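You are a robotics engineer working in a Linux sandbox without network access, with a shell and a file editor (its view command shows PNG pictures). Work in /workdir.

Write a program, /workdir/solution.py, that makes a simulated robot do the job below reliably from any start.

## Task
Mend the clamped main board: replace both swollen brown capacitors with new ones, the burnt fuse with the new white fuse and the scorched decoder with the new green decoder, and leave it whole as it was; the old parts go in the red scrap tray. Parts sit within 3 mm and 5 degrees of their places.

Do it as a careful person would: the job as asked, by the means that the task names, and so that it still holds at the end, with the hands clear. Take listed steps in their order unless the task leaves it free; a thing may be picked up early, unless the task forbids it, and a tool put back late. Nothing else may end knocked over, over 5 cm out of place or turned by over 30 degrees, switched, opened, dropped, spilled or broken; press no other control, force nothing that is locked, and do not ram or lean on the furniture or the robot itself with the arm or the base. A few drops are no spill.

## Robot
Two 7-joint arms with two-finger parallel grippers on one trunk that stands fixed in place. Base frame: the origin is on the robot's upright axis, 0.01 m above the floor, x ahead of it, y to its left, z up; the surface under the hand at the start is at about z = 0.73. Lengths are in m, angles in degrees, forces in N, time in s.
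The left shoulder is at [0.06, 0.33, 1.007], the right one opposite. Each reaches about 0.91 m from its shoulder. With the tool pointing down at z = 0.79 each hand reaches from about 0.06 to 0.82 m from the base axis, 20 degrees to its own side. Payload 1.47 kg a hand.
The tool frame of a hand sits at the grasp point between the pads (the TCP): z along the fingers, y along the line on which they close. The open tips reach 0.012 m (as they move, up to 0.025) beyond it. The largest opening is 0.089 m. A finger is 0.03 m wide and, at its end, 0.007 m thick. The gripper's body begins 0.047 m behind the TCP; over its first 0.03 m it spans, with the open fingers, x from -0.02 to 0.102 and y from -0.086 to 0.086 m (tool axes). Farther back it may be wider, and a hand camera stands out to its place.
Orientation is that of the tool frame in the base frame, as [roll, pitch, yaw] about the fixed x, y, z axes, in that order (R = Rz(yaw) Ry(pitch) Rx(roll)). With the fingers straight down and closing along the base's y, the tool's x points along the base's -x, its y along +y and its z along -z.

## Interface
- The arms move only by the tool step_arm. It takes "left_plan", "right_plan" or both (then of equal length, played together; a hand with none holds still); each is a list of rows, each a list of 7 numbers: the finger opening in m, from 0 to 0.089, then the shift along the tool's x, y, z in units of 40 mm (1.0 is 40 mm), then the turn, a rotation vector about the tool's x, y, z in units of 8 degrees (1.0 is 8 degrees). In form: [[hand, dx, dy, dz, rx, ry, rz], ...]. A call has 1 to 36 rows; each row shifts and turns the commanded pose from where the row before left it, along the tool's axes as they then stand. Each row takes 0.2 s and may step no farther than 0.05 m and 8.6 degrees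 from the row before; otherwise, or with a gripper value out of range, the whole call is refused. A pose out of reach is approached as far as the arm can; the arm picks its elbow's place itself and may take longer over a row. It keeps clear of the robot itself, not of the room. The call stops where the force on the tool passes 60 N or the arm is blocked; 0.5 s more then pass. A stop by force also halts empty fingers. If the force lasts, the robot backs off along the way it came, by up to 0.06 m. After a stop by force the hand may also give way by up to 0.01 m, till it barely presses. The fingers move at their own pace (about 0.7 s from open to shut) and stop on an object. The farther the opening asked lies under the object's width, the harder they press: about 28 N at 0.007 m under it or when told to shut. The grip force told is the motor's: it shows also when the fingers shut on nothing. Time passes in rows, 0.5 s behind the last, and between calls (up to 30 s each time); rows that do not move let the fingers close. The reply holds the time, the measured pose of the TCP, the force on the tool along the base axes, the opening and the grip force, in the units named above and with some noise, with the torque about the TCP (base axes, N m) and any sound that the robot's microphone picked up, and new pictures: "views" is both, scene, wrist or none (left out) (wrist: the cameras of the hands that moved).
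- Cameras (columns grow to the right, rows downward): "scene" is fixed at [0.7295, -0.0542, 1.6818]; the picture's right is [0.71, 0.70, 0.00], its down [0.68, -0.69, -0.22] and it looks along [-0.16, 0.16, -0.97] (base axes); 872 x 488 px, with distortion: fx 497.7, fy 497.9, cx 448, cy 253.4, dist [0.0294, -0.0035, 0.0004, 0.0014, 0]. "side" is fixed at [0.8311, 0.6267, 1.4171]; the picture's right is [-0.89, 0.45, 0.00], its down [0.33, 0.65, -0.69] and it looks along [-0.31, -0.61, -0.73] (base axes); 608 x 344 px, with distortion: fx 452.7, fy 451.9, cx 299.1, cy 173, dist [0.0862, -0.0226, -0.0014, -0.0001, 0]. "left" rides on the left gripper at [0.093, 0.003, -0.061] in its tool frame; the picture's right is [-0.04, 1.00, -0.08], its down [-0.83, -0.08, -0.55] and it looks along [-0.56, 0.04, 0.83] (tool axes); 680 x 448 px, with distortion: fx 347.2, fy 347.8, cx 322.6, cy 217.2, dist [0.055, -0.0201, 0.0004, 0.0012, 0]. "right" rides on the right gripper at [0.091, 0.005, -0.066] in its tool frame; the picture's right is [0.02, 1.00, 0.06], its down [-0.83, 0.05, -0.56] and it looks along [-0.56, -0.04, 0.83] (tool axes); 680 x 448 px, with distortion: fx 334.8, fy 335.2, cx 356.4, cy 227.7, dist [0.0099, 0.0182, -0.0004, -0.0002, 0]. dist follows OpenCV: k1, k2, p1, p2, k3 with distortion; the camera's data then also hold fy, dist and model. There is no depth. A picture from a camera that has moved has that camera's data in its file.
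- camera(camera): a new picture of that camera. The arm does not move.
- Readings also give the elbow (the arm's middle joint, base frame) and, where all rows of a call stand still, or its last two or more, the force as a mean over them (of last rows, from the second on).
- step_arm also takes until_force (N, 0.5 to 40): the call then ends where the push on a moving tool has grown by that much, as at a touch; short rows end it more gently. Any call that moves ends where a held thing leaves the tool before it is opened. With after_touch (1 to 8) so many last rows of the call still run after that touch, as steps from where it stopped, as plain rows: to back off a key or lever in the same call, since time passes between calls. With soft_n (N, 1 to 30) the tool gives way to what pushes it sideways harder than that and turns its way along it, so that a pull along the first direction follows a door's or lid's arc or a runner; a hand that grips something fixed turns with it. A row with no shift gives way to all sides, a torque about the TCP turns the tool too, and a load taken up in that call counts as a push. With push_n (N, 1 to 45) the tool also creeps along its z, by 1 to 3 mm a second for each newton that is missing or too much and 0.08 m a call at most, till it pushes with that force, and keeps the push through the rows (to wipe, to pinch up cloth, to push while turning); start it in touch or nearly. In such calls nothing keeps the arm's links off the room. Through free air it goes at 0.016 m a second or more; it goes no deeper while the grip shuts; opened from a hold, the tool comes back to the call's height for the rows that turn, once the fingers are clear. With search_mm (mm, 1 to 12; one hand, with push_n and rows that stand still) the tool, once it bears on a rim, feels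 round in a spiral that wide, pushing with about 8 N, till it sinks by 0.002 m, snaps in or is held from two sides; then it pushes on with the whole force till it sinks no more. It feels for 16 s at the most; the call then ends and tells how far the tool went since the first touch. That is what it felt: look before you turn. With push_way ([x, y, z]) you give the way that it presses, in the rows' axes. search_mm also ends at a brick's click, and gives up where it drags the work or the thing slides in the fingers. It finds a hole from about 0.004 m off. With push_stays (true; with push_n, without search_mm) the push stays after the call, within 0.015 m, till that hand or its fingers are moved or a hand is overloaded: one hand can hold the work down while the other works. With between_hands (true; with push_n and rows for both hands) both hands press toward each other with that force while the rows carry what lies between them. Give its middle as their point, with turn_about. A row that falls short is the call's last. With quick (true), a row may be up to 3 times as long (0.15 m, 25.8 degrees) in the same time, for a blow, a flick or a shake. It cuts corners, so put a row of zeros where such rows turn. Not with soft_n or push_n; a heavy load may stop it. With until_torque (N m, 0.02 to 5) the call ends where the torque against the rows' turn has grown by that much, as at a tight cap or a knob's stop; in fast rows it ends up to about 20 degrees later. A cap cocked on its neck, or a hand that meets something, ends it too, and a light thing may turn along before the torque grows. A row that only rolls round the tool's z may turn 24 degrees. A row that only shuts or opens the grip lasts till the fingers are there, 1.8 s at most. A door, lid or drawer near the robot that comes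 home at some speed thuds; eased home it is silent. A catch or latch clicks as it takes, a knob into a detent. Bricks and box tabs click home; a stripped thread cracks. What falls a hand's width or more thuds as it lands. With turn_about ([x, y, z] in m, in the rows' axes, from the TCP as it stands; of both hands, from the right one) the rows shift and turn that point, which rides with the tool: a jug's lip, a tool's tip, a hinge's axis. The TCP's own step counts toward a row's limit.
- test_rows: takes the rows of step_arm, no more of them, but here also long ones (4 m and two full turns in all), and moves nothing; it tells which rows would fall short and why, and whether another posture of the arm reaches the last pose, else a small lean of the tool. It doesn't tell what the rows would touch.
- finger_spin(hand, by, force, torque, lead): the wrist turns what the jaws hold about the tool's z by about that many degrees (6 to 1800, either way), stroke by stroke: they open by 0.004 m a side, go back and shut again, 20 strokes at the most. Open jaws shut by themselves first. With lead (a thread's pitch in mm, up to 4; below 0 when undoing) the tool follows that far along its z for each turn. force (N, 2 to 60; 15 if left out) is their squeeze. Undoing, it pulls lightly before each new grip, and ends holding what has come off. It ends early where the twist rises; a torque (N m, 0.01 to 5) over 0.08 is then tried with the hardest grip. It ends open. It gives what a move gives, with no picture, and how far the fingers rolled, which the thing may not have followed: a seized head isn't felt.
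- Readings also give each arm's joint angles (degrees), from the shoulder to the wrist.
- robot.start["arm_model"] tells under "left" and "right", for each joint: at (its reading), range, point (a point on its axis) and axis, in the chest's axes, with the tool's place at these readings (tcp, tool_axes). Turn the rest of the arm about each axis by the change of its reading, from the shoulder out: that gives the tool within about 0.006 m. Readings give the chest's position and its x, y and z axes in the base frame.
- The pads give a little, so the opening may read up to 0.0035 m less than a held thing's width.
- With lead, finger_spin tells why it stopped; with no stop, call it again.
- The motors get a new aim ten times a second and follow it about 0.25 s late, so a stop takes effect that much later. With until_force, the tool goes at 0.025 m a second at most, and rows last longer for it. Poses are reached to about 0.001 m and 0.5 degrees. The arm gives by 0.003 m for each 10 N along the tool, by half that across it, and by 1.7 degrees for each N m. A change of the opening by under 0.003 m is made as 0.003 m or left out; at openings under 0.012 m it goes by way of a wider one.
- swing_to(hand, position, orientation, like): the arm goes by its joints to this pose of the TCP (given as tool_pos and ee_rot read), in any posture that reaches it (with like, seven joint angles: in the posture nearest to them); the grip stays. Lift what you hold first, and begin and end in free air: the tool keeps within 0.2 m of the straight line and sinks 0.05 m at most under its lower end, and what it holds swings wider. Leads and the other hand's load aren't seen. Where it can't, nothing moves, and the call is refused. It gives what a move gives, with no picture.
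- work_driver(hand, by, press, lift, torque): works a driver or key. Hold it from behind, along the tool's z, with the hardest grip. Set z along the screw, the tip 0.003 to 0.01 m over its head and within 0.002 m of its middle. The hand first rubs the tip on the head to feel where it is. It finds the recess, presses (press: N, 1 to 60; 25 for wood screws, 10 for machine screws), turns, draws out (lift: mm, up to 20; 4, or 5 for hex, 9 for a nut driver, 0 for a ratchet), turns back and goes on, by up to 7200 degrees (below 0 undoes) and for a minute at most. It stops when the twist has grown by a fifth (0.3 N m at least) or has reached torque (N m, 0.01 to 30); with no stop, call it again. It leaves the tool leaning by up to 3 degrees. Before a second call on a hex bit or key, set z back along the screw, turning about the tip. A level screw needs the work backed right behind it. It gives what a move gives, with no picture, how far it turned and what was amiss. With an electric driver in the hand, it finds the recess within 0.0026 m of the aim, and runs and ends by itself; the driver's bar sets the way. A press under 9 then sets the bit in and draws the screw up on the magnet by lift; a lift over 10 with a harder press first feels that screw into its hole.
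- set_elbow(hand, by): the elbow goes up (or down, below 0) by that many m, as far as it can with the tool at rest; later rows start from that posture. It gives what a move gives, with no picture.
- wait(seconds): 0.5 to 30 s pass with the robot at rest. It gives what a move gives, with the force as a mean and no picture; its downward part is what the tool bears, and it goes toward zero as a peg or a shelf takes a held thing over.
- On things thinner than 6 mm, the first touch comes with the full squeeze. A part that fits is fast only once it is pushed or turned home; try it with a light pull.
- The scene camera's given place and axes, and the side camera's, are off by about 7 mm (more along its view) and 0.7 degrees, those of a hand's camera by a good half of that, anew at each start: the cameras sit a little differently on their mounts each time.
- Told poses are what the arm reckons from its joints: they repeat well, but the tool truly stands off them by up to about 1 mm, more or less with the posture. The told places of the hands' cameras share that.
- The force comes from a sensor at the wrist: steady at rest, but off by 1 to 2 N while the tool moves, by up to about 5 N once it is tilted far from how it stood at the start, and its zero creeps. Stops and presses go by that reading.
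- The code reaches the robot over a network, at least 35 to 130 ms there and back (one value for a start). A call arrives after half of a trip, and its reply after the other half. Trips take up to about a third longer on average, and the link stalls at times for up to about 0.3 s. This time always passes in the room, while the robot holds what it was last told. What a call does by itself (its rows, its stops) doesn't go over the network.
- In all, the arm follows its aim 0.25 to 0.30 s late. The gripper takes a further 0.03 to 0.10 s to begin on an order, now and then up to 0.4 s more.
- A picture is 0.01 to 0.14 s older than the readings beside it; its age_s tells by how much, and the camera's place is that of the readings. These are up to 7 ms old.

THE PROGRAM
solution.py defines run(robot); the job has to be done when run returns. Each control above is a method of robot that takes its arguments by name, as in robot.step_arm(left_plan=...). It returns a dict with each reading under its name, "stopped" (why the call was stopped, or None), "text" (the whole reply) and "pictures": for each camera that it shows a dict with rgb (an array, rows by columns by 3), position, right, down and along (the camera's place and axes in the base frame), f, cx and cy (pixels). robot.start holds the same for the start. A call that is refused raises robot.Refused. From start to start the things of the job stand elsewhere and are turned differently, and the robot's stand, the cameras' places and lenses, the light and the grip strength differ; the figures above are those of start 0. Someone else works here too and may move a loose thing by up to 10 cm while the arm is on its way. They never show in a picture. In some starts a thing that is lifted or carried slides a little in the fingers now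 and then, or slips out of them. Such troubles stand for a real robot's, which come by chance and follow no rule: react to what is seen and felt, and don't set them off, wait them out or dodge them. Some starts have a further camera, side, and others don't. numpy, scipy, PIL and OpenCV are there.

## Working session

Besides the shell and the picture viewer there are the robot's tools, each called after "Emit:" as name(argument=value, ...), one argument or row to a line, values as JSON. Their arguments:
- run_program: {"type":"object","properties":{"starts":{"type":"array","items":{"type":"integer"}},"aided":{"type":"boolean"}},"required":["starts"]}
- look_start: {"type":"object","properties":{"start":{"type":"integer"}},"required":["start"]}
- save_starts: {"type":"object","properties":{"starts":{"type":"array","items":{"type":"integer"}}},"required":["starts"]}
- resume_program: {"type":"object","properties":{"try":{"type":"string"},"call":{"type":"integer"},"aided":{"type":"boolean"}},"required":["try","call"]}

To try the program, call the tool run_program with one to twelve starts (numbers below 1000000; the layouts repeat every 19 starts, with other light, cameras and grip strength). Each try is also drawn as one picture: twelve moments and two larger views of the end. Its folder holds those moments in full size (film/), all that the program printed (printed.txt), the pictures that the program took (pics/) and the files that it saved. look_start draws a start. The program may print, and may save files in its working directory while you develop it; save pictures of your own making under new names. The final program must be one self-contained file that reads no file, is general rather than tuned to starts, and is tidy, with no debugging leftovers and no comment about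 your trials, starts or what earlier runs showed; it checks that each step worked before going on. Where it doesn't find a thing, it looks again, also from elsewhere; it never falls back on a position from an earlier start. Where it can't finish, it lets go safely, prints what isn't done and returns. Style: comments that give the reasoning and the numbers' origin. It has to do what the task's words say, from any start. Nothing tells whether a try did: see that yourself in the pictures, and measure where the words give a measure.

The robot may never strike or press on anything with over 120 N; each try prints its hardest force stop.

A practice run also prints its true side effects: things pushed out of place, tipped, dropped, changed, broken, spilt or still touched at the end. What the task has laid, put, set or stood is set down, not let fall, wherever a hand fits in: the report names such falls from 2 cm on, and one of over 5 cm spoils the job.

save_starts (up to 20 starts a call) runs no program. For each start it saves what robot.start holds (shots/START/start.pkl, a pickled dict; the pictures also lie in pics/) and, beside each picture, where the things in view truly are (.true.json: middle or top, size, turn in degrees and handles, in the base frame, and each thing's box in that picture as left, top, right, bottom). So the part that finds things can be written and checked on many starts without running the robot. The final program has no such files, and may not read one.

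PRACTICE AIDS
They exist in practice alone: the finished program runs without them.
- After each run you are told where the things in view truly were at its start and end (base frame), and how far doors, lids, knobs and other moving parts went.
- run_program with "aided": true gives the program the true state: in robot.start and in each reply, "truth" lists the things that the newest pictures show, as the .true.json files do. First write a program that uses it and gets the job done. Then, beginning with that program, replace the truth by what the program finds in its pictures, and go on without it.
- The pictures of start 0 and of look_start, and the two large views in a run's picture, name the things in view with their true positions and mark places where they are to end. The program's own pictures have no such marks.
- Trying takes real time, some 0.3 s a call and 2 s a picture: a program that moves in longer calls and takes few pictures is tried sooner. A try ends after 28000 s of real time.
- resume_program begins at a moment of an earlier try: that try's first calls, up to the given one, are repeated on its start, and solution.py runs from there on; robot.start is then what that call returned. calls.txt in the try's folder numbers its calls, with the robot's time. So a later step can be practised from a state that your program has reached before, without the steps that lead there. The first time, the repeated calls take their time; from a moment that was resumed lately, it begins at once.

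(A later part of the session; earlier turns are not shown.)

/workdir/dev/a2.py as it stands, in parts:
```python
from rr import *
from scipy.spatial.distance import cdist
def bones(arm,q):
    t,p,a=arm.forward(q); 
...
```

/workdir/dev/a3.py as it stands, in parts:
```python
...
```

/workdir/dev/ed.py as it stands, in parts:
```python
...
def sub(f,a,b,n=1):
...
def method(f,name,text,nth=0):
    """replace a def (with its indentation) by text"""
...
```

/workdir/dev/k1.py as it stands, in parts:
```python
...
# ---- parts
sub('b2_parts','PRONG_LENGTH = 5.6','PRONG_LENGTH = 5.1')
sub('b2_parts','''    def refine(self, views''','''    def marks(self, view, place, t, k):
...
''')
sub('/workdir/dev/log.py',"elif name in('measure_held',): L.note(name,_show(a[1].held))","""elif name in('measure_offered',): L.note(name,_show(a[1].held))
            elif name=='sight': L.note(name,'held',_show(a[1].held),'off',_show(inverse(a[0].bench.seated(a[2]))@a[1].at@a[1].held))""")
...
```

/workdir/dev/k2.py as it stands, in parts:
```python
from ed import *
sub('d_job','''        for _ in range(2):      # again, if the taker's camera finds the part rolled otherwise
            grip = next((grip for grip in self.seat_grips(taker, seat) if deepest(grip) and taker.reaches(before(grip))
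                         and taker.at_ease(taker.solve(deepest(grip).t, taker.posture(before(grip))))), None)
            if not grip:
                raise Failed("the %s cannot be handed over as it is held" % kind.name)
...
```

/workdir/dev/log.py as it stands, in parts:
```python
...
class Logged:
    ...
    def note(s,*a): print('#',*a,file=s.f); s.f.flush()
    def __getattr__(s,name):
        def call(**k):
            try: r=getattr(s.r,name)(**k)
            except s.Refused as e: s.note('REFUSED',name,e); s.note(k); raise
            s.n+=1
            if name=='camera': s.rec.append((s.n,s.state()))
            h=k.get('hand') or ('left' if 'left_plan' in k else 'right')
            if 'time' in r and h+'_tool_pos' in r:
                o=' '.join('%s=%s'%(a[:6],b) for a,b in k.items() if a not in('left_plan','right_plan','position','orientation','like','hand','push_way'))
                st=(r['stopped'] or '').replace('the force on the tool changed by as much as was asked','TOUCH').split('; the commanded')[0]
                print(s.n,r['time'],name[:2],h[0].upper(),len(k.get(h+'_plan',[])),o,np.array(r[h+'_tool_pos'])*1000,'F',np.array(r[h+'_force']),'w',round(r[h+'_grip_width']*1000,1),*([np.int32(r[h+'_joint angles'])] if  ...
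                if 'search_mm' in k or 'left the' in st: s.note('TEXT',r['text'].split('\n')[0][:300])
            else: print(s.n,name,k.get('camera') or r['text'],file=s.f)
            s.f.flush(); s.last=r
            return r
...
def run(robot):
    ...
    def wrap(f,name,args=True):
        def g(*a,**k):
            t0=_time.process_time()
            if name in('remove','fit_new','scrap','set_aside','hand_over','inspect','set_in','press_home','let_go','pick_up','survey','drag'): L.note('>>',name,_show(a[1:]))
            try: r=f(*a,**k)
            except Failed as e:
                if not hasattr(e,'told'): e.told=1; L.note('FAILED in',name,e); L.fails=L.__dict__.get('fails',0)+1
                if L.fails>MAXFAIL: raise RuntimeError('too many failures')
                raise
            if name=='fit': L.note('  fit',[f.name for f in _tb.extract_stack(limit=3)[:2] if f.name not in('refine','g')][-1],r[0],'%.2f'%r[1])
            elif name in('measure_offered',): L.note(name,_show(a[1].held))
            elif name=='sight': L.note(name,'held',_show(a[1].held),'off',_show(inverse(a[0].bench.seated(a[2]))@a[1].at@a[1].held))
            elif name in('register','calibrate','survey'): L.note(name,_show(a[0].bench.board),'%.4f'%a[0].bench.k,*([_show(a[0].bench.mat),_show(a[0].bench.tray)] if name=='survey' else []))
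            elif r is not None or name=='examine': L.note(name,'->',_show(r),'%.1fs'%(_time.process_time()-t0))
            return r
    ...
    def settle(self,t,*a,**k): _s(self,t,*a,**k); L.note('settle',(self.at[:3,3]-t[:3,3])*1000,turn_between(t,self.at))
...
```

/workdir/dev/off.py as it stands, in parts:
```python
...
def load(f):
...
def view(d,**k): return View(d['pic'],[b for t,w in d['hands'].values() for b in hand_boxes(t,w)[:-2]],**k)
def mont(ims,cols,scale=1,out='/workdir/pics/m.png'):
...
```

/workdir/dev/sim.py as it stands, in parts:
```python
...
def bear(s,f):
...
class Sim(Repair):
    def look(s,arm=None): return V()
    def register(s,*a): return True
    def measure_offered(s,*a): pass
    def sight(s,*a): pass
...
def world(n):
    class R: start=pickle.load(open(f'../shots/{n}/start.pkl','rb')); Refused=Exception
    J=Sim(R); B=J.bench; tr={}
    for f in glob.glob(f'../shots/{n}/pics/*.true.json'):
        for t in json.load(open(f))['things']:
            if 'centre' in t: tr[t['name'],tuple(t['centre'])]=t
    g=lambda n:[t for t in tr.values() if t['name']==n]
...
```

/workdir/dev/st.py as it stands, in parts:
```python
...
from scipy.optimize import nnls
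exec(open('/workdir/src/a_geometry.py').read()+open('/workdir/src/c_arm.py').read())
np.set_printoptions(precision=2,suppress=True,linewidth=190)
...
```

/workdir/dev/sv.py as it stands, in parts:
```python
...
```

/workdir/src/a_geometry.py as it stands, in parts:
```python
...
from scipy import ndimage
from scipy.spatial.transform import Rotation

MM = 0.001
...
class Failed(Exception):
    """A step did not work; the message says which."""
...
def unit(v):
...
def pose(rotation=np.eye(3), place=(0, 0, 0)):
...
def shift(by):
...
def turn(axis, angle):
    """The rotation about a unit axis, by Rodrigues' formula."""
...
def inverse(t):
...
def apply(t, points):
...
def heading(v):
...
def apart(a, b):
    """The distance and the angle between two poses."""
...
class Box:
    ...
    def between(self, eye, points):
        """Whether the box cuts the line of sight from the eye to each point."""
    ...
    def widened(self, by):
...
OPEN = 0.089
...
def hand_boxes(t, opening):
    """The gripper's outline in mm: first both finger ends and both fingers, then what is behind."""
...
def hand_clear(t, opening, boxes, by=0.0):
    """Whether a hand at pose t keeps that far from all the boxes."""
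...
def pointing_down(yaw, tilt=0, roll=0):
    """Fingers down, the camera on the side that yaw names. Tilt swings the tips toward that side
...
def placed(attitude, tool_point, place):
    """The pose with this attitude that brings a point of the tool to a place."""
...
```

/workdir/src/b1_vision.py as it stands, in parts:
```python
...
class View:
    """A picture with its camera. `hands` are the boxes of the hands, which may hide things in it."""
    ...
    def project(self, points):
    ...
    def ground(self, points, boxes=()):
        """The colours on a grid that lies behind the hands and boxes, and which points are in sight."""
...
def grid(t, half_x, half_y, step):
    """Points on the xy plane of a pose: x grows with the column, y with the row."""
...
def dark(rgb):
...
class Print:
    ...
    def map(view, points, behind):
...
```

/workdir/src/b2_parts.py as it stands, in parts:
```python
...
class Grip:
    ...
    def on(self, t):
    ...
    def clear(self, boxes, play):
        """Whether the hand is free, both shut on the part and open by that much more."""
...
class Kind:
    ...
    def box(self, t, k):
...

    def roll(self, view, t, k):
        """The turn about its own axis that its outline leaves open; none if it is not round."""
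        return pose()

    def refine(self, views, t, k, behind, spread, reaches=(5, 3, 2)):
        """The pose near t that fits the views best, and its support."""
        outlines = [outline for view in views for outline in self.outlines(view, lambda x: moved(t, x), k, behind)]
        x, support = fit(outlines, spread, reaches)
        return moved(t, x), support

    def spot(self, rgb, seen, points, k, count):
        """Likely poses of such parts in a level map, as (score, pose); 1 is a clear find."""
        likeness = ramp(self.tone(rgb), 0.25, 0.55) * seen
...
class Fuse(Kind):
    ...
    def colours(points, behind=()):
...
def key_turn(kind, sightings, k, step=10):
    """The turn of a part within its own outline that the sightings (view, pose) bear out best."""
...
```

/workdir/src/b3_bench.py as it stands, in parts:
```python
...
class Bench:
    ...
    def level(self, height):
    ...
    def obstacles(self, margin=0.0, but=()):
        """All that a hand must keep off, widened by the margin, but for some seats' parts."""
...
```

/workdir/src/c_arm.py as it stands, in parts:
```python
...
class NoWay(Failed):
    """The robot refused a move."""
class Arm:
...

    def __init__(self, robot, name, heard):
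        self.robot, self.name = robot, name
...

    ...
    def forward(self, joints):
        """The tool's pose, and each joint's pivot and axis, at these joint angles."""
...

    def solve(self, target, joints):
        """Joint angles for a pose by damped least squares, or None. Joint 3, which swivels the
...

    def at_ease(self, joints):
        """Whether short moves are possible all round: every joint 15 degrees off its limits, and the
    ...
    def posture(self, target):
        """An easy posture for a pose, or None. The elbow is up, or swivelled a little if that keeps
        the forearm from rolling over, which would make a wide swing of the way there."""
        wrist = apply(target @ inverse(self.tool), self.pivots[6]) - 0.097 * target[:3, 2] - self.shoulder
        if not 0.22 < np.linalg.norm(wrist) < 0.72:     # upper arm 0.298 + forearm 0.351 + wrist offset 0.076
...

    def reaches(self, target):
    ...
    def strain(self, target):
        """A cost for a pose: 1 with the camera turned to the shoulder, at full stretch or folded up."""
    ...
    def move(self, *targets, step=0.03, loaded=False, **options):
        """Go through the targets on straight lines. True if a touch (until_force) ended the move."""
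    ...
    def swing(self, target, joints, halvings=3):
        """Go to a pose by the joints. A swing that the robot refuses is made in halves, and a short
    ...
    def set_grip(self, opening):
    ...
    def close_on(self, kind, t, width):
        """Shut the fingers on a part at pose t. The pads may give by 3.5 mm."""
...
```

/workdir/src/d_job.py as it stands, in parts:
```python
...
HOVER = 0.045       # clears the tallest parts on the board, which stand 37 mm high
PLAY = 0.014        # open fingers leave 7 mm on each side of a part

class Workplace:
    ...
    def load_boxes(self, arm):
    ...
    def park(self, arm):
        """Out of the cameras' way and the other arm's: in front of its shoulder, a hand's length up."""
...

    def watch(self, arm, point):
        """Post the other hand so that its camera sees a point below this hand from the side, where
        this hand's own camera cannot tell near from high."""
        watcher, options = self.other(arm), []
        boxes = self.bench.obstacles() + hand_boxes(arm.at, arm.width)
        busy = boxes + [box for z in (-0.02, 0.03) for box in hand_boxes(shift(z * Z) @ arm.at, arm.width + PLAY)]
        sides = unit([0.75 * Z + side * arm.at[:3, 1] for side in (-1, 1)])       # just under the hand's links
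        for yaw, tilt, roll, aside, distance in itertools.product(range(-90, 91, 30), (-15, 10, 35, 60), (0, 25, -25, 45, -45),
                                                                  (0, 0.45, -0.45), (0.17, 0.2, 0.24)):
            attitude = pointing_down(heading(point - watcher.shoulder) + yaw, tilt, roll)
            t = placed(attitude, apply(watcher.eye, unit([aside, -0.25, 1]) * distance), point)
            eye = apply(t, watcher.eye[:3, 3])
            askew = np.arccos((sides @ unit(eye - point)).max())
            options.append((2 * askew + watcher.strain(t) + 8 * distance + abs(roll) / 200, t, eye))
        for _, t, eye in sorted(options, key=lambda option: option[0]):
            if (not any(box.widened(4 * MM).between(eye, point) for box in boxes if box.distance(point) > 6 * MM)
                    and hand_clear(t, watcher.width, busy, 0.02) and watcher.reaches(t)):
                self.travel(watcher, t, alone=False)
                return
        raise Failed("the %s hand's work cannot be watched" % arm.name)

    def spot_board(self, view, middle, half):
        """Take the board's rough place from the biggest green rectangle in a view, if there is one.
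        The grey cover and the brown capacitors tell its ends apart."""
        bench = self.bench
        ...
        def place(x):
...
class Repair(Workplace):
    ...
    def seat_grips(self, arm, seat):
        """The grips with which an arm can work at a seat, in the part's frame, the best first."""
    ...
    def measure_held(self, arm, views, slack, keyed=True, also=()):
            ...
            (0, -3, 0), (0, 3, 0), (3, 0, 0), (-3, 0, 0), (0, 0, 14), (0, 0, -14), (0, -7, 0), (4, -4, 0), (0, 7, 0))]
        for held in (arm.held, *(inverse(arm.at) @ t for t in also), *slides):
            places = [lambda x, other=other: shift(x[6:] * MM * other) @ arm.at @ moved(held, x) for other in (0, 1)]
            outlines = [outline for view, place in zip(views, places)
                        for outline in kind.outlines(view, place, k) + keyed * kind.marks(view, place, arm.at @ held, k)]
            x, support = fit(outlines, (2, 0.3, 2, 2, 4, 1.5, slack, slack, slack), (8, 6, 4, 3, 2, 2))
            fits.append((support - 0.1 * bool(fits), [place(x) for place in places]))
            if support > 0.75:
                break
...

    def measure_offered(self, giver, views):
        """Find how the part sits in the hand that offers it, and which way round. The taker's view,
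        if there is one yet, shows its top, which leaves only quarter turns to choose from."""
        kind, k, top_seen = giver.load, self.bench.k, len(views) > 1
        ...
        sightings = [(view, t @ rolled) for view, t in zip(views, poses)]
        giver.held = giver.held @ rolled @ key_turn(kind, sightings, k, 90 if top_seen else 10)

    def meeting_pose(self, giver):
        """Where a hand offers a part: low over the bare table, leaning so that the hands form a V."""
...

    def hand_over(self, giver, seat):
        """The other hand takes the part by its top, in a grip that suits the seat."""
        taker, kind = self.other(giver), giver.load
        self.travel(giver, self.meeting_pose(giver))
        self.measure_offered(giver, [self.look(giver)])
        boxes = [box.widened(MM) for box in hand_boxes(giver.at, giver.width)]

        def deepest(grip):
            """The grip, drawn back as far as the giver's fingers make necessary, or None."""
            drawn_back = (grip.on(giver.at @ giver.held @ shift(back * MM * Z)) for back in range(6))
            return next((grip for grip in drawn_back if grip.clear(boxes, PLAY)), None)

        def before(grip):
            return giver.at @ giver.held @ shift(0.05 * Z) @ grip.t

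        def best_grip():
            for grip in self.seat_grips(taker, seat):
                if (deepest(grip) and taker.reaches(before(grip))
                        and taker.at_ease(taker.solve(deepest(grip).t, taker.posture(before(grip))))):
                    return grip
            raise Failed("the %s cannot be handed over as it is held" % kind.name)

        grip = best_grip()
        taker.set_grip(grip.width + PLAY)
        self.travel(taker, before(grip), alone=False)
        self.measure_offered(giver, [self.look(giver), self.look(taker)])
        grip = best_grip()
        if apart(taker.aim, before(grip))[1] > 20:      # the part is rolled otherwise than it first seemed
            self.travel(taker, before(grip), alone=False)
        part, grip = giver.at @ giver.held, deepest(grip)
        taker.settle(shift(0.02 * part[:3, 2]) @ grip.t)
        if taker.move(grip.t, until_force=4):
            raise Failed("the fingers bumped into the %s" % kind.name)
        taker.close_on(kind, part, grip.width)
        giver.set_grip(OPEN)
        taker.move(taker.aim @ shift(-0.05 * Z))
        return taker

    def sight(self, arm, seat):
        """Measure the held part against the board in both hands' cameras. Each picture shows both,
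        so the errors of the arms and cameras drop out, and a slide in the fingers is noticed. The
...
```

View /workdir/pics/m.png

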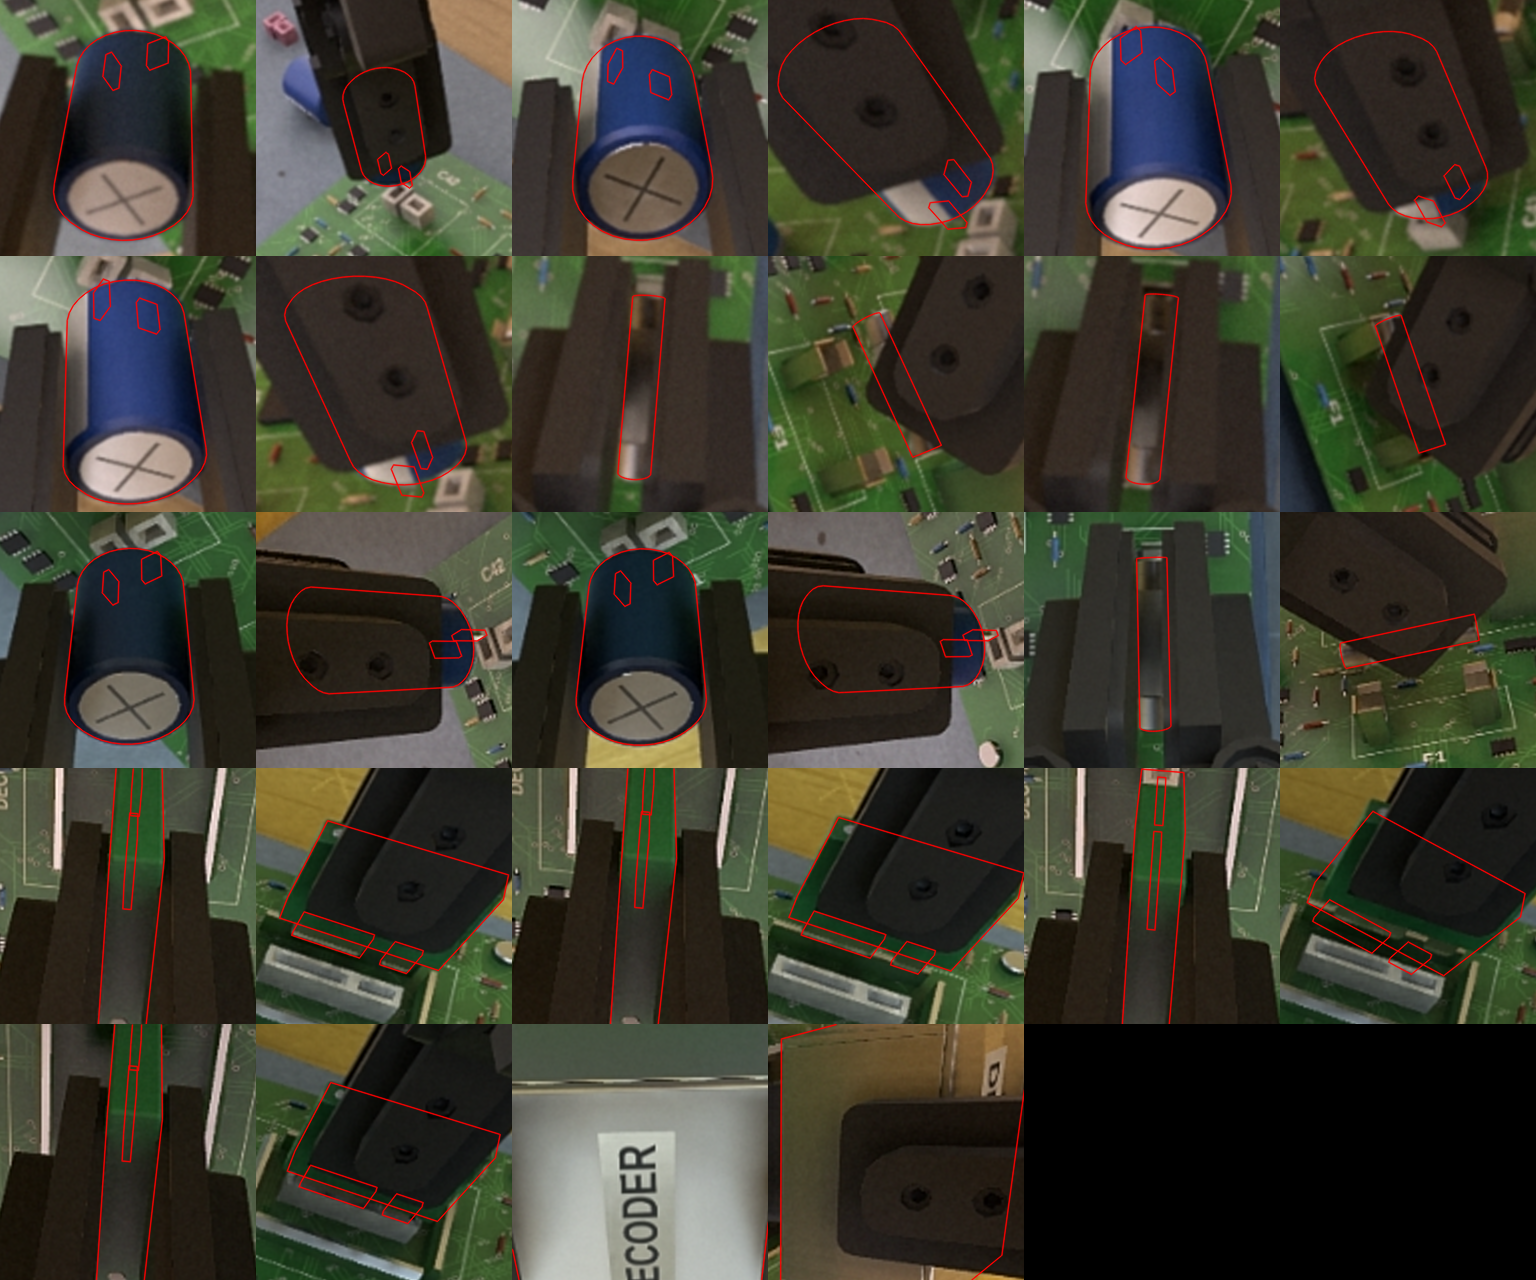

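```bash
cd /workdir/dev; cat > /tmp/e1.py <<'E'
import sys; sys.path.insert(0,'/workdir/dev')
from ed import *
sub('d_job','''        for held in (arm.held, *(inverse(arm.at) @ t for t in also), *slides):
''','''        guesses = (arm.held, *(inverse(arm.at) @ t for t in also), *slides)
        for held, first_reaches in itertools.product(guesses, ((5, 4), (12, 8, 5))):
''')
sub('d_job','(8, 6, 4, 3, 2, 2))\n            fits.append((support - 0.1 * bool(fits), [place(x) for place in places]))\n            if support > 0.75:',
 '(*first_reaches, 3, 2, 2))\n            fits.append((support - 0.08 * bool(fits), [place(x) for place in places]))\n            if support > 0.87:')
method('b2_parts','roll','''
    def roll(self, view, t, k):
        """The least turn that lays its axes on the cross that is scored in its top."""
        angles = np.arange(-45, 315, 0.5)
        spokes = np.array([(r * np.cos(a), r * np.sin(a), self.TOP) for r in np.linspace(2, 4.5, 6)
                           for a in np.radians(angles)])
        middles = grid(pose(), 1.2, 1.2, 0.3).reshape(-1, 1, 3)
        rgb = view.colours(view.project(apply(t, (middles + spokes) * k * MM)))
        darkness = dark(rgb).reshape(len(middles), -1, 180).mean(1)       # the four arms are summed
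        lines = -ndimage.gaussian_filter1d(darkness, 14, order=2, mode="wrap")
        return turn(Z, angles[lines.max(0).argmax()])
''',1)
# ---- arm
sub('c_arm','''    def solve(self''','''    def bones(self, joints):
        """The tool's pose, and points along the middle of the links from the elbow to the flange."""
        t, pivots, axes = self.forward(joints)
        corners = (pivots[2], pivots[3], pivots[4] - axes[4] * (axes[4] @ (pivots[4] - pivots[3])), pivots[4],
                   pivots[6] - self.FLANGE * t[:3, 2], pivots[6])
        return t, np.vstack([np.linspace(a, b, n) for a, b, n in zip(corners, corners[1:], (2, 2, 9, 2, 3))])

    def solve(self''')
sub('c_arm','''    def __init__(self, robot, name, heard):''','''    FLANGE = 0.097      # from the wrist's last bend to the flange
    RADIUS = 0.05       # of the links

    def __init__(self, robot, name, heard):''')
sub('c_arm','- 0.097 * target[:3, 2]','- self.FLANGE * target[:3, 2]')
sub('c_arm','''        for _ in range(2):
            self.bear(0)
''','''        for _ in range(2):
            self.bear(0)
        self.aim = self.at
''')
sub('a_geometry','from scipy.spatial.transform','from scipy.spatial.distance import cdist\nfrom scipy.spatial.transform')
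method('d_job','travel','''
    def room(self, arm, postures):
        """How far an arm in these postures stays from the things on the bench, and from the other arm."""
        other, skin = self.other(arm), self.skin(arm)
        tools, bones = zip(*map(arm.bones, postures))
        skin, bones = np.vstack([apply(t, skin) for t in tools]), np.vstack(bones)
        low = skin[skin[:, 2] < self.bench.level(0) + 0.06]
        near = skin[np.linalg.norm(skin - apply(other.at, -0.1 * Z), axis=1) < 0.25]
        hand, links = hand_boxes(other.at, other.width) + self.load_boxes(other), other.bones(other.joints)[1]
        return np.array([min(box.distance(low).min(initial=1) for box in self.bench.obstacles()),
                         min(*(box.distance(near).min(initial=1) for box in hand),
                             *(box.distance(bones).min() - arm.RADIUS for box in hand),
                             cdist(skin, links).min() - arm.RADIUS, cdist(bones, links).min() - 2 * arm.RADIUS)])

    def lack(self, arm, postures, wanted=ROOM):
        """By how much an arm in these postures has less room than is wanted."""
        return np.maximum(wanted - self.room(arm, postures), 0).sum()

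    def exits(self, arm, t, joints):
        """The ways from a pose into free air, as (length, lack of room, poses, last posture). Each
        rises, fully or just off the work, and then goes on upward and to the arm's own side."""
        lift = max(0, self.bench.level(0) + HOVER + ROOM - apply(t, self.skin(arm))[:, 2].min())
        home = unit((arm.shoulder + 0.3 * X - t[:3, 3]) * [1, 1, 0])
        wanted = np.minimum(self.room(arm, [joints]) - 2 * MM, ROOM)
        for first, (higher, aside) in itertools.product(sorted({lift, min(lift, 0.012)}, reverse=True), DETOURS):
            poses = [shift(first * Z) @ t, shift((lift + higher) * Z + aside * home) @ t]
            corner, last = (arm.solve(target, joints) for target in poses)
            if corner is not None and last is not None and min(corner[3], last[3]) > 35:      # elbow not straight
                yield higher + aside, self.lack(arm, [(joints + corner) / 2, *np.linspace(corner, last, 4)], wanted), poses, last

    def travel(self, arm, target, alone=True):
        """Go to a pose in free air: up, across by the joints, and down, by the shortest way that has
        room; a millimetre of room is worth 5 cm of way. Unless both hands work together, the other parks."""
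        if alone:
            self.park(self.other(arm))
        here, there, joints = arm.solve(arm.aim, arm.joints), arm.solve(target, arm.joints), arm.posture(target)
        if joints is None:
            raise Failed("a place is out of the %s arm's reach" % arm.name)
        if here is None:
            here = arm.joints
        distance, angle = apart(arm.aim, target)
        if distance < 0.15 and angle < 25 and arm.at_ease(there) and not self.lack(arm, np.linspace(here, there, 6), 4 * MM):
            arm.move(target)
            return
        ups = [*self.exits(arm, arm.aim, here), (0.5, 0, [arm.aim], here)]       # a stretched arm cannot rise
        downs = [*self.exits(arm, target, joints), (0.5, 0, [target], joints)]
        ways = sorted(((a[0] + b[0] + 50 * (a[1] + b[1]), a, b) for a in ups for b in downs), key=lambda way: way[0])
        best = (50 * 1.5 * ROOM, None, None)
        for cost, up, down in ways[:60]:
            if cost < best[0]:
                cost += 50 * self.lack(arm, np.linspace(up[3], down[3], 12)[1:-1])
                best = min(best, (cost, up, down), key=lambda way: way[0])
        _, up, down = best
        if up is None:
            raise NoWay("no way was found for the %s arm" % arm.name)
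        if apart(arm.aim, up[2][-1])[0] > 4 * MM:
            arm.move(*up[2])
        arm.swing(down[2][-1], down[3])
        if apart(arm.aim, target)[0] > 0.1 * MM:
            arm.move(down[2][0], target)
''')
sub('d_job','''PLAY = 0.014 ''','''ROOM = 0.02         # what a travelling arm keeps free round itself
DETOURS = ((0, 0), (0.03, 0.02), (0, 0.07), (0.06, 0.04), (0.02, 0.14), (0.1, 0.08), (0.16, 0.14))     # up, aside
PLAY = 0.014 ''')
method('d_job','watch','''
    def watch(self, arm, point):
        """Post the other hand so that its camera sees a point below this hand from the side, where
        this hand's own camera cannot tell near from high. If it cannot get there, one camera has to do."""
        watcher, options = self.other(arm), []
        boxes = self.bench.obstacles() + hand_boxes(arm.at, arm.width)
        busy = boxes + [box for z in (-0.02, 0.03) for box in hand_boxes(shift(z * Z) @ arm.at, arm.width + PLAY)]
        sides = unit([0.75 * Z + side * arm.at[:3, 1] for side in (-1, 1)])       # just under the hand's links
        for yaw, tilt, roll, aside, distance in itertools.product(range(-90, 91, 30), (-15, 10, 35, 60), (0, 25, -25, 45, -45),
                                                                  (0, 0.45, -0.45), (0.17, 0.2, 0.24)):
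            attitude = pointing_down(heading(point - watcher.shoulder) + yaw, tilt, roll)
            t = placed(attitude, apply(watcher.eye, unit([aside, -0.25, 1]) * distance), point)
            eye = apply(t, watcher.eye[:3, 3])
            askew = np.arccos((sides @ unit(eye - point)).max())
            options.append((2 * askew + watcher.strain(t) + 8 * distance + abs(roll) / 200, t, eye))
        posts = (t for _, t, eye in sorted(options, key=lambda option: option[0])
                 if not any(box.widened(4 * MM).between(eye, point) for box in boxes if box.distance(point) > 6 * MM)
                 and hand_clear(t, watcher.width, busy, ROOM) and watcher.reaches(t)
                 and self.room(watcher, [watcher.posture(t)])[1] > 2 * ROOM)
        for t in itertools.islice(posts, 0, 15, 3):
            with suppress(Failed):
                self.travel(watcher, t, alone=False)
                return
''')
sub('d_job','''        giver.held = giver.held @ rolled @ key_turn(kind, sightings, k, 90 if top_seen else 10)
''','''        turned = rolled @ key_turn(kind, sightings, k, 90 if top_seen else 10)
        giver.held = giver.held @ turned
        return poses[-1] @ turned
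''')
sub('d_job','''if there is one yet, shows its top, which leaves only quarter turns to choose from."""''','''if there is one yet, shows its top, which leaves only quarter turns to choose from. Gives the
        pose as the taker sees it."""''')
method('d_job','hand_over','''
    def hand_over(self, giver, seat):
        """The other hand takes the part by its top, in a grip that suits the seat."""
        taker, kind = self.other(giver), giver.load
        self.travel(giver, self.meeting_pose(giver))
        part = self.measure_offered(giver, [self.look(giver)])
        boxes = [box.widened(MM) for box in hand_boxes(giver.at, giver.width)]

        def deepest(grip):
            """The grip, drawn back as far as the giver's fingers make necessary, or None."""
            drawn_back = (grip.on(part @ shift(back * MM * Z)) for back in range(6))
            return next((grip for grip in drawn_back if grip.clear(boxes, PLAY)), None)

        def before(grip):
            return part @ shift(0.05 * Z) @ grip.t

        def best_grip():
            for grip in self.seat_grips(taker, seat):
                if (deepest(grip) and taker.reaches(before(grip))
                        and taker.at_ease(taker.solve(deepest(grip).t, taker.posture(before(grip))))):
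                    return grip
            raise Failed("the %s cannot be handed over as it is held" % kind.name)

        grip = best_grip()
        taker.set_grip(grip.width + PLAY)
        self.travel(taker, before(grip), alone=False)
        part = self.measure_offered(giver, [self.look(giver), self.look(taker)])
        grip = best_grip()
        if apart(taker.aim, before(grip))[1] > 20:      # the part is rolled otherwise than it first seemed
            self.travel(taker, before(grip), alone=False)
        grip = deepest(grip)
        taker.move(shift(0.02 * part[:3, 2]) @ grip.t)
        if taker.move(shift(2 * MM * part[:3, 2]) @ grip.t, until_force=4):
            raise Failed("the fingers bumped into the %s" % kind.name)
        taker.settle(taker.aim)         # pads that close off its middle would cant it
        taker.move(grip.t)
        taker.close_on(kind, part, grip.width)
        giver.set_grip(OPEN)
        taker.move(taker.aim @ shift(-0.05 * Z))
        return taker
''')
sub('/workdir/dev/sim.py','def measure_offered(s,*a): pass','def measure_offered(s,g,*a): return g.at@g.held')
sub('/workdir/dev/sim.py',"for f in glob.glob(f'../shots/{n}/pics/*.true.json'):","for f in glob.glob(f'../shots/{n}/pics/*.true.json')+glob.glob('../shots/9/pics/*scene.true.json'):")
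sub('/workdir/dev/sim.py',"if 'centre' in t:","if 'centre' in t and (f'/{n}/' in f or t['name'] in('slate work mat','red scrap tray')):")
sub('/workdir/dev/log.py',"if 'search_mm' in k or 'left the' in st: s.note('TEXT',r['text'].split('\\n')[0][:300])","if 'approached' in r['text']: s.note('SHORT',r['text'].split('arm can:')[1].split('\\n')[0][:200],np.int32(r[h+'_joint angles']))")
E
python /tmp/e1.py; python a3.py 016_start10 016_start11 | grep -v off | sed 's/  */ /g' | cut -c1-150; nproc; (for n in 0 2 4 6 9 11 12 14; do python sim.py 0 $n & done; wait) 2>&1 | cut -c1-420
```

```text
263 cap [-0.2 0. 25.8] [179.9 -0. 60. ] -> [-0.8 -0.1 25.1] [179.7 -2.4 59.3] 0.98
350 cap [-0.4 0. 25.8] [171.4 5.1 119.4] -> [-0.7 -0.1 27.1] [170.4 6.1 119.8] 0.88
371 cap [-0.7 -0.1 27.1] [170.4 6.2 119.8] -> [ 0.8 -0.2 23.5] [-176.5 -2.2 121.6] 0.4 0.92
379 cap [-0.7 -0.1 27.1] [170.4 6.2 119.8] -> [ 0.1 -0.1 24.7] [177.4 1.8 126.7] 0.87 0.69 0.8 0.91
499 fus [-14.2 0. 22.9] [179.9 40.2 179.8] -> [-15.1 -0. 23. ] [179.7 36.2 179.5] 0.79 0.79 0.78 0.78 0.66 0.51 0.78 0.78 0.79 0.72 0.78 0.77 0.67 0.6
518 fus [-15.1 -0. 23. ] [179.8 35.9 179.6] -> [-11.9 0.2 20.5] [-179. 36.4 -179. ] 0.63 0.63 0.69 0.64 0.63 0.63 0.63 0.63 0.61 0.68 0.65 0.63 0.48 0
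270 cap [ 0.3 0. 24.9] [-179.9 0. 60.1] -> [ 0.1 -0. 25.4] [-179.6 -0.1 59.7] 1.0
405 cap [ 0.6 0. 24.6] [-179.9 -0.1 60. ] -> [ 0.7 -0. 25.3] [-180. -0.3 59.3] 0.96
558 fus [-14.2 0. 23.3] [-179.8 40.1 -179.9] -> [-13.9 0.2 23.1] [179.4 42.6 179.2] 0.77 0.7 0.77 0.72 0.7 0.68 0.72 0.72 0.7 0.65 0.74 0.65 0.63 0.6 
741 dec [-0.5 0. 22.5] [179.8 -0.1 -0.4] -> [ 0.1 0.1 23.5] [-179.2 -0.3 -0.6] 0.8 0.61 0.49 0.52 0.69 0.69 0.91
754 dec [ 0.3 0.2 31.4] [179.5 0. -0.9] -> [ 0. 0.1 23.6] [-179. -0.4 -0.6] 0.41 0.48 0.56 0.51 0.35 0.37 0.58 0.54 0.59 0.53 0.53 0.5 0.38 0.41 0.98
765 dec [ 0.1 0.2 31.2] [-179.8 0.7 -0.9] -> [ 0.1 0.1 23.5] [-179.3 -0.3 -0.7] 0.4 0.41 0.44 0.38 0.4 0.38 0.42 0.52 0.39 0.52 0.43 0.4 0.45 0.54 0.4
779 dec [ 0.2 0.1 30. ] [-179.4 1.4 -0.8] -> [ 0.5 0.2 22.8] [-179.7 1.3 -0.7] 0.46 0.52 0.91
887 cov [-0.3 0. 23.4] [180. -0.1 -0.2] -> [ 0.2 -0.1 25.2] [179.7 0. 0. ] 0.73 0.72 0.8 0.71 0.73 0.73 0.73 0.72 0.8 0.71 0.79 0.79 0.31 0.73 0.14 0.
2
0 1.26 cap:l(p14) cap:r(p14) >l y-23 t0 d14 W[az92 ze49 239] | cap:l(p8) >r y35 t9 d13 W[az-84 ze45 199] | fus:l(p14) >l y-84 t39 d4 W[az61 ze55 200] | dec:l(p14) >r y96 t19 d11 W[az-62 ze45 170] | cov:l(p14) >l y-84 t0 d18 W[az109 ze65 239] | 74
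9 1.29 cap:l(p14) cap:l(p14) >r y43 t10 d14 W[az-73 ze45 170] | cap:l(p14) cap:r(p14) >l y-16 t0 d14 W[az69 ze50 239] | fus:r(p14) >r y74 t39 d4 W[az-54 ze51 169] | dec:l(p14) >r y74 t0 d11 W[az-100 ze48 200] | cov:r(p14) >r y-16 t0 d18 W[az-83 ze75 240] | 75
12 1.24 cap:r(p14) >l y-56 t0 d14 W[az85 ze48 200] | cap:l(p14) cap:r(p14) >l y-26 t0 d14 W[az87 ze49 239] | fus:l(p14) >l y-86 t39 d4 W[az33 ze46 169] | dec:l(p14) >r y93 t0 d11 W[az-100 ze45 239] | cov:r(p14) >r y3 t0 d17 W[az139 ze45 199] | 77
4 1.28 cap:r(p14) cap:l(p14) >r y27 t0 d14 W[az-99 ze47 199] | cap:l(p14) cap:r(p14) >l y-32 t0 d14 W[az90 ze47 239] | fus:r(p14) >r y88 t39 d4 W[az-62 ze54 200] | dec:l(p14) >r y88 t0 d11 W[az-107 ze48 170] | cov:r(p14) >r y-2 t0 d17 W[az132 ze48 199] | 77
2 1.25 cap:l(p14) cap:l(p14) >r y32 t9 d12 W[az-60 ze46 170] | cap:l(p14) cap:l(p14) >r y31 t9 d12 W[az-93 ze47 199] | fus:l(p14) >l y-88 t39 d4 W[az73 ze62 240] | dec:l(p14) dec:l(p14) >r y92 t0 d11 W[az-89 ze44 169] | cov:r(p14) >r y1 t0 d18 W[az-93 ze70 239] | 78
14 1.29 cap:r(p14) cap:r(p14) >l y-29 t0 d14 W[az100 ze47 199] | cap:l(p5) >r y29 t0 d14 W[az-94 ze46 170] | fus:l(p14) >l y-90 t39 d4 W[az67 ze58 200] | dec:r(p14) dec:r(p14) >l y-90 t0 d11 W[az94 ze49 200] | cov:r(p14) >r y0 t0 d18 W[az-98 ze75 240] | 79
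6 1.31 cap:r(p14) cap:l(p14) >r y31 t0 d14 W[az-84 ze46 170] | cap:r(p14) cap:l(p14) >r y2 t0 d14 W[az-81 ze46 170] | fus:l(p5) >l y-88 t39 d4 W[az-39 ze50 169] | dec:l(p14) dec:l(p14) >r y92 t0 d12 W[az-89 ze47 200] | cov:r(p14) >r y1 t0 d17 W[az-86 ze71 239] | 79
11 1.29 cap:l(p14) >r y36 t19 d14 W[az-73 ze50 200] | cap:l(p14) cap:r(p14) >l y-24 t0 d14 W[az111 ze51 169] | fus:l(p14) >l y-84 t39 d4 W[az77 ze63 169] | FAIL(the new decoder cannot be gripped where it lies) | cov:r(p14) >r y5 t0 d18 W[az153 ze44 200] | 79
```

```bash
cd /workdir; ./lg 016_start11 150 200 | grep -E "examine ->|FAILED|choose"; ./lg 016_start11 283 340 | grep -E "examine ->|FAILED|choose"; cat dev/lay.py | head -30; grep -n camera runs/016_start11/log.txt | sed -n 20,32p | tr '\n' ' '
```

```text
166:# examine -> T([736.2 69.8 757.8] [-90 -70 139]) 1.7s
167:# FAILED in fit_the capacitor cannot be gripped where it lies
179:# examine -> T([709.6 203.3 757.8] [-90 -80 -172]) 1.5s
180:# choose_grip -> (left Grip(T([709.1 206.6 775.4] [180 0 -82]) 21.3 c0.0) 0.014) 0.0s
197:# choose_grip -> (right Grip(T([461.7 66.8 767.5] [180 0 138]) 21.3 c1.2) 0.014) 0.0s
299:# examine -> T([736.3 69.8 757.8] [-90 -80 139]) 1.4s
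300:# FAILED in fit_the capacitor cannot be gripped where it lies
311:# examine -> T([736.1 69.6 757.8] [-90 -70 139]) 1.5s
312:# choose_grip -> (left Grip(T([742.1 76.3 779] [180 -20 49]) 21.3 c0.5) 0.014) 0.1s
329:# choose_grip -> (right Grip(T([482.8 42.2 767.5] [180 0 -11]) 21.3 c0.8) 0.014) 0.0s
from off import *
import json
ims=[]
for s in range(20):
    st=pickle.load(open(f'../shots/{s}/start.pkl','rb')); tr=json.load(open(f'../shots/{s}/pics/000_scene.true.json'))['things']
    g=lambda n:[t for t in tr if t['name']==n and 'centre' in t]
    f=lambda n:' '.join('(%.2f,%.2f)'%tuple(t['centre'][:2]) for t in g(n))
    print(s,'B',f('clamped main board'),'T',f('red scrap tray'),'C',f('new blue capacitor'),'D',f('new green decoder'),'F',f('new white fuse'),[ (t['name'],t.get('centre')) for t in tr if t['name'] not in('clamped main board','red scrap tray','new blue capacitor','new green decoder','new white fuse','tin shield cover','swollen brown capacitor','burnt fuse','slate work mat','blue cloth')])
    v=View(st['pictures']['scene']); im=v.ground(grid(shift([0.6,0,0.735]),0.36,0.6,0.003))[0]
    ims.append(im.transpose(1,0,2)[::-1,::-1])
mont(ims,4,1)
144:113 camera right 160:126 camera left 163:128 camera left 173:132 camera left 176:134 camera left 186:139 camera left 196:146 camera left 211:159 camera left 214:161 camera left 225:167 camera right 236:175 camera right 241:178 camera right 242:179 camera left 
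```

```bash
cd /workdir/dev; cat > a4.py <<'E'
from off import *
import json
ims=[]
for s in range(19):
    st=pickle.load(open(f'../shots/{s}/start.pkl','rb')); tr=json.load(open(f'../shots/{s}/pics/000_scene.true.json'))['things']
    b=[t for t in tr if t['name']=='clamped main board'][0]['centre']
    v=View(st['pictures']['scene']); im=v.ground(grid(shift([b[0]+.02,b[1]+.17,0.755]),0.15,0.17,0.0011))[0]
    im=np.ascontiguousarray(im.transpose(1,0,2)[::-1,::-1]); cv2.putText(im,str(s),(3,16),0,.6,(255,255,0),2); ims.append(im)
mont(ims,5,1)
E
python a4.py
```

```text
(no output)
```

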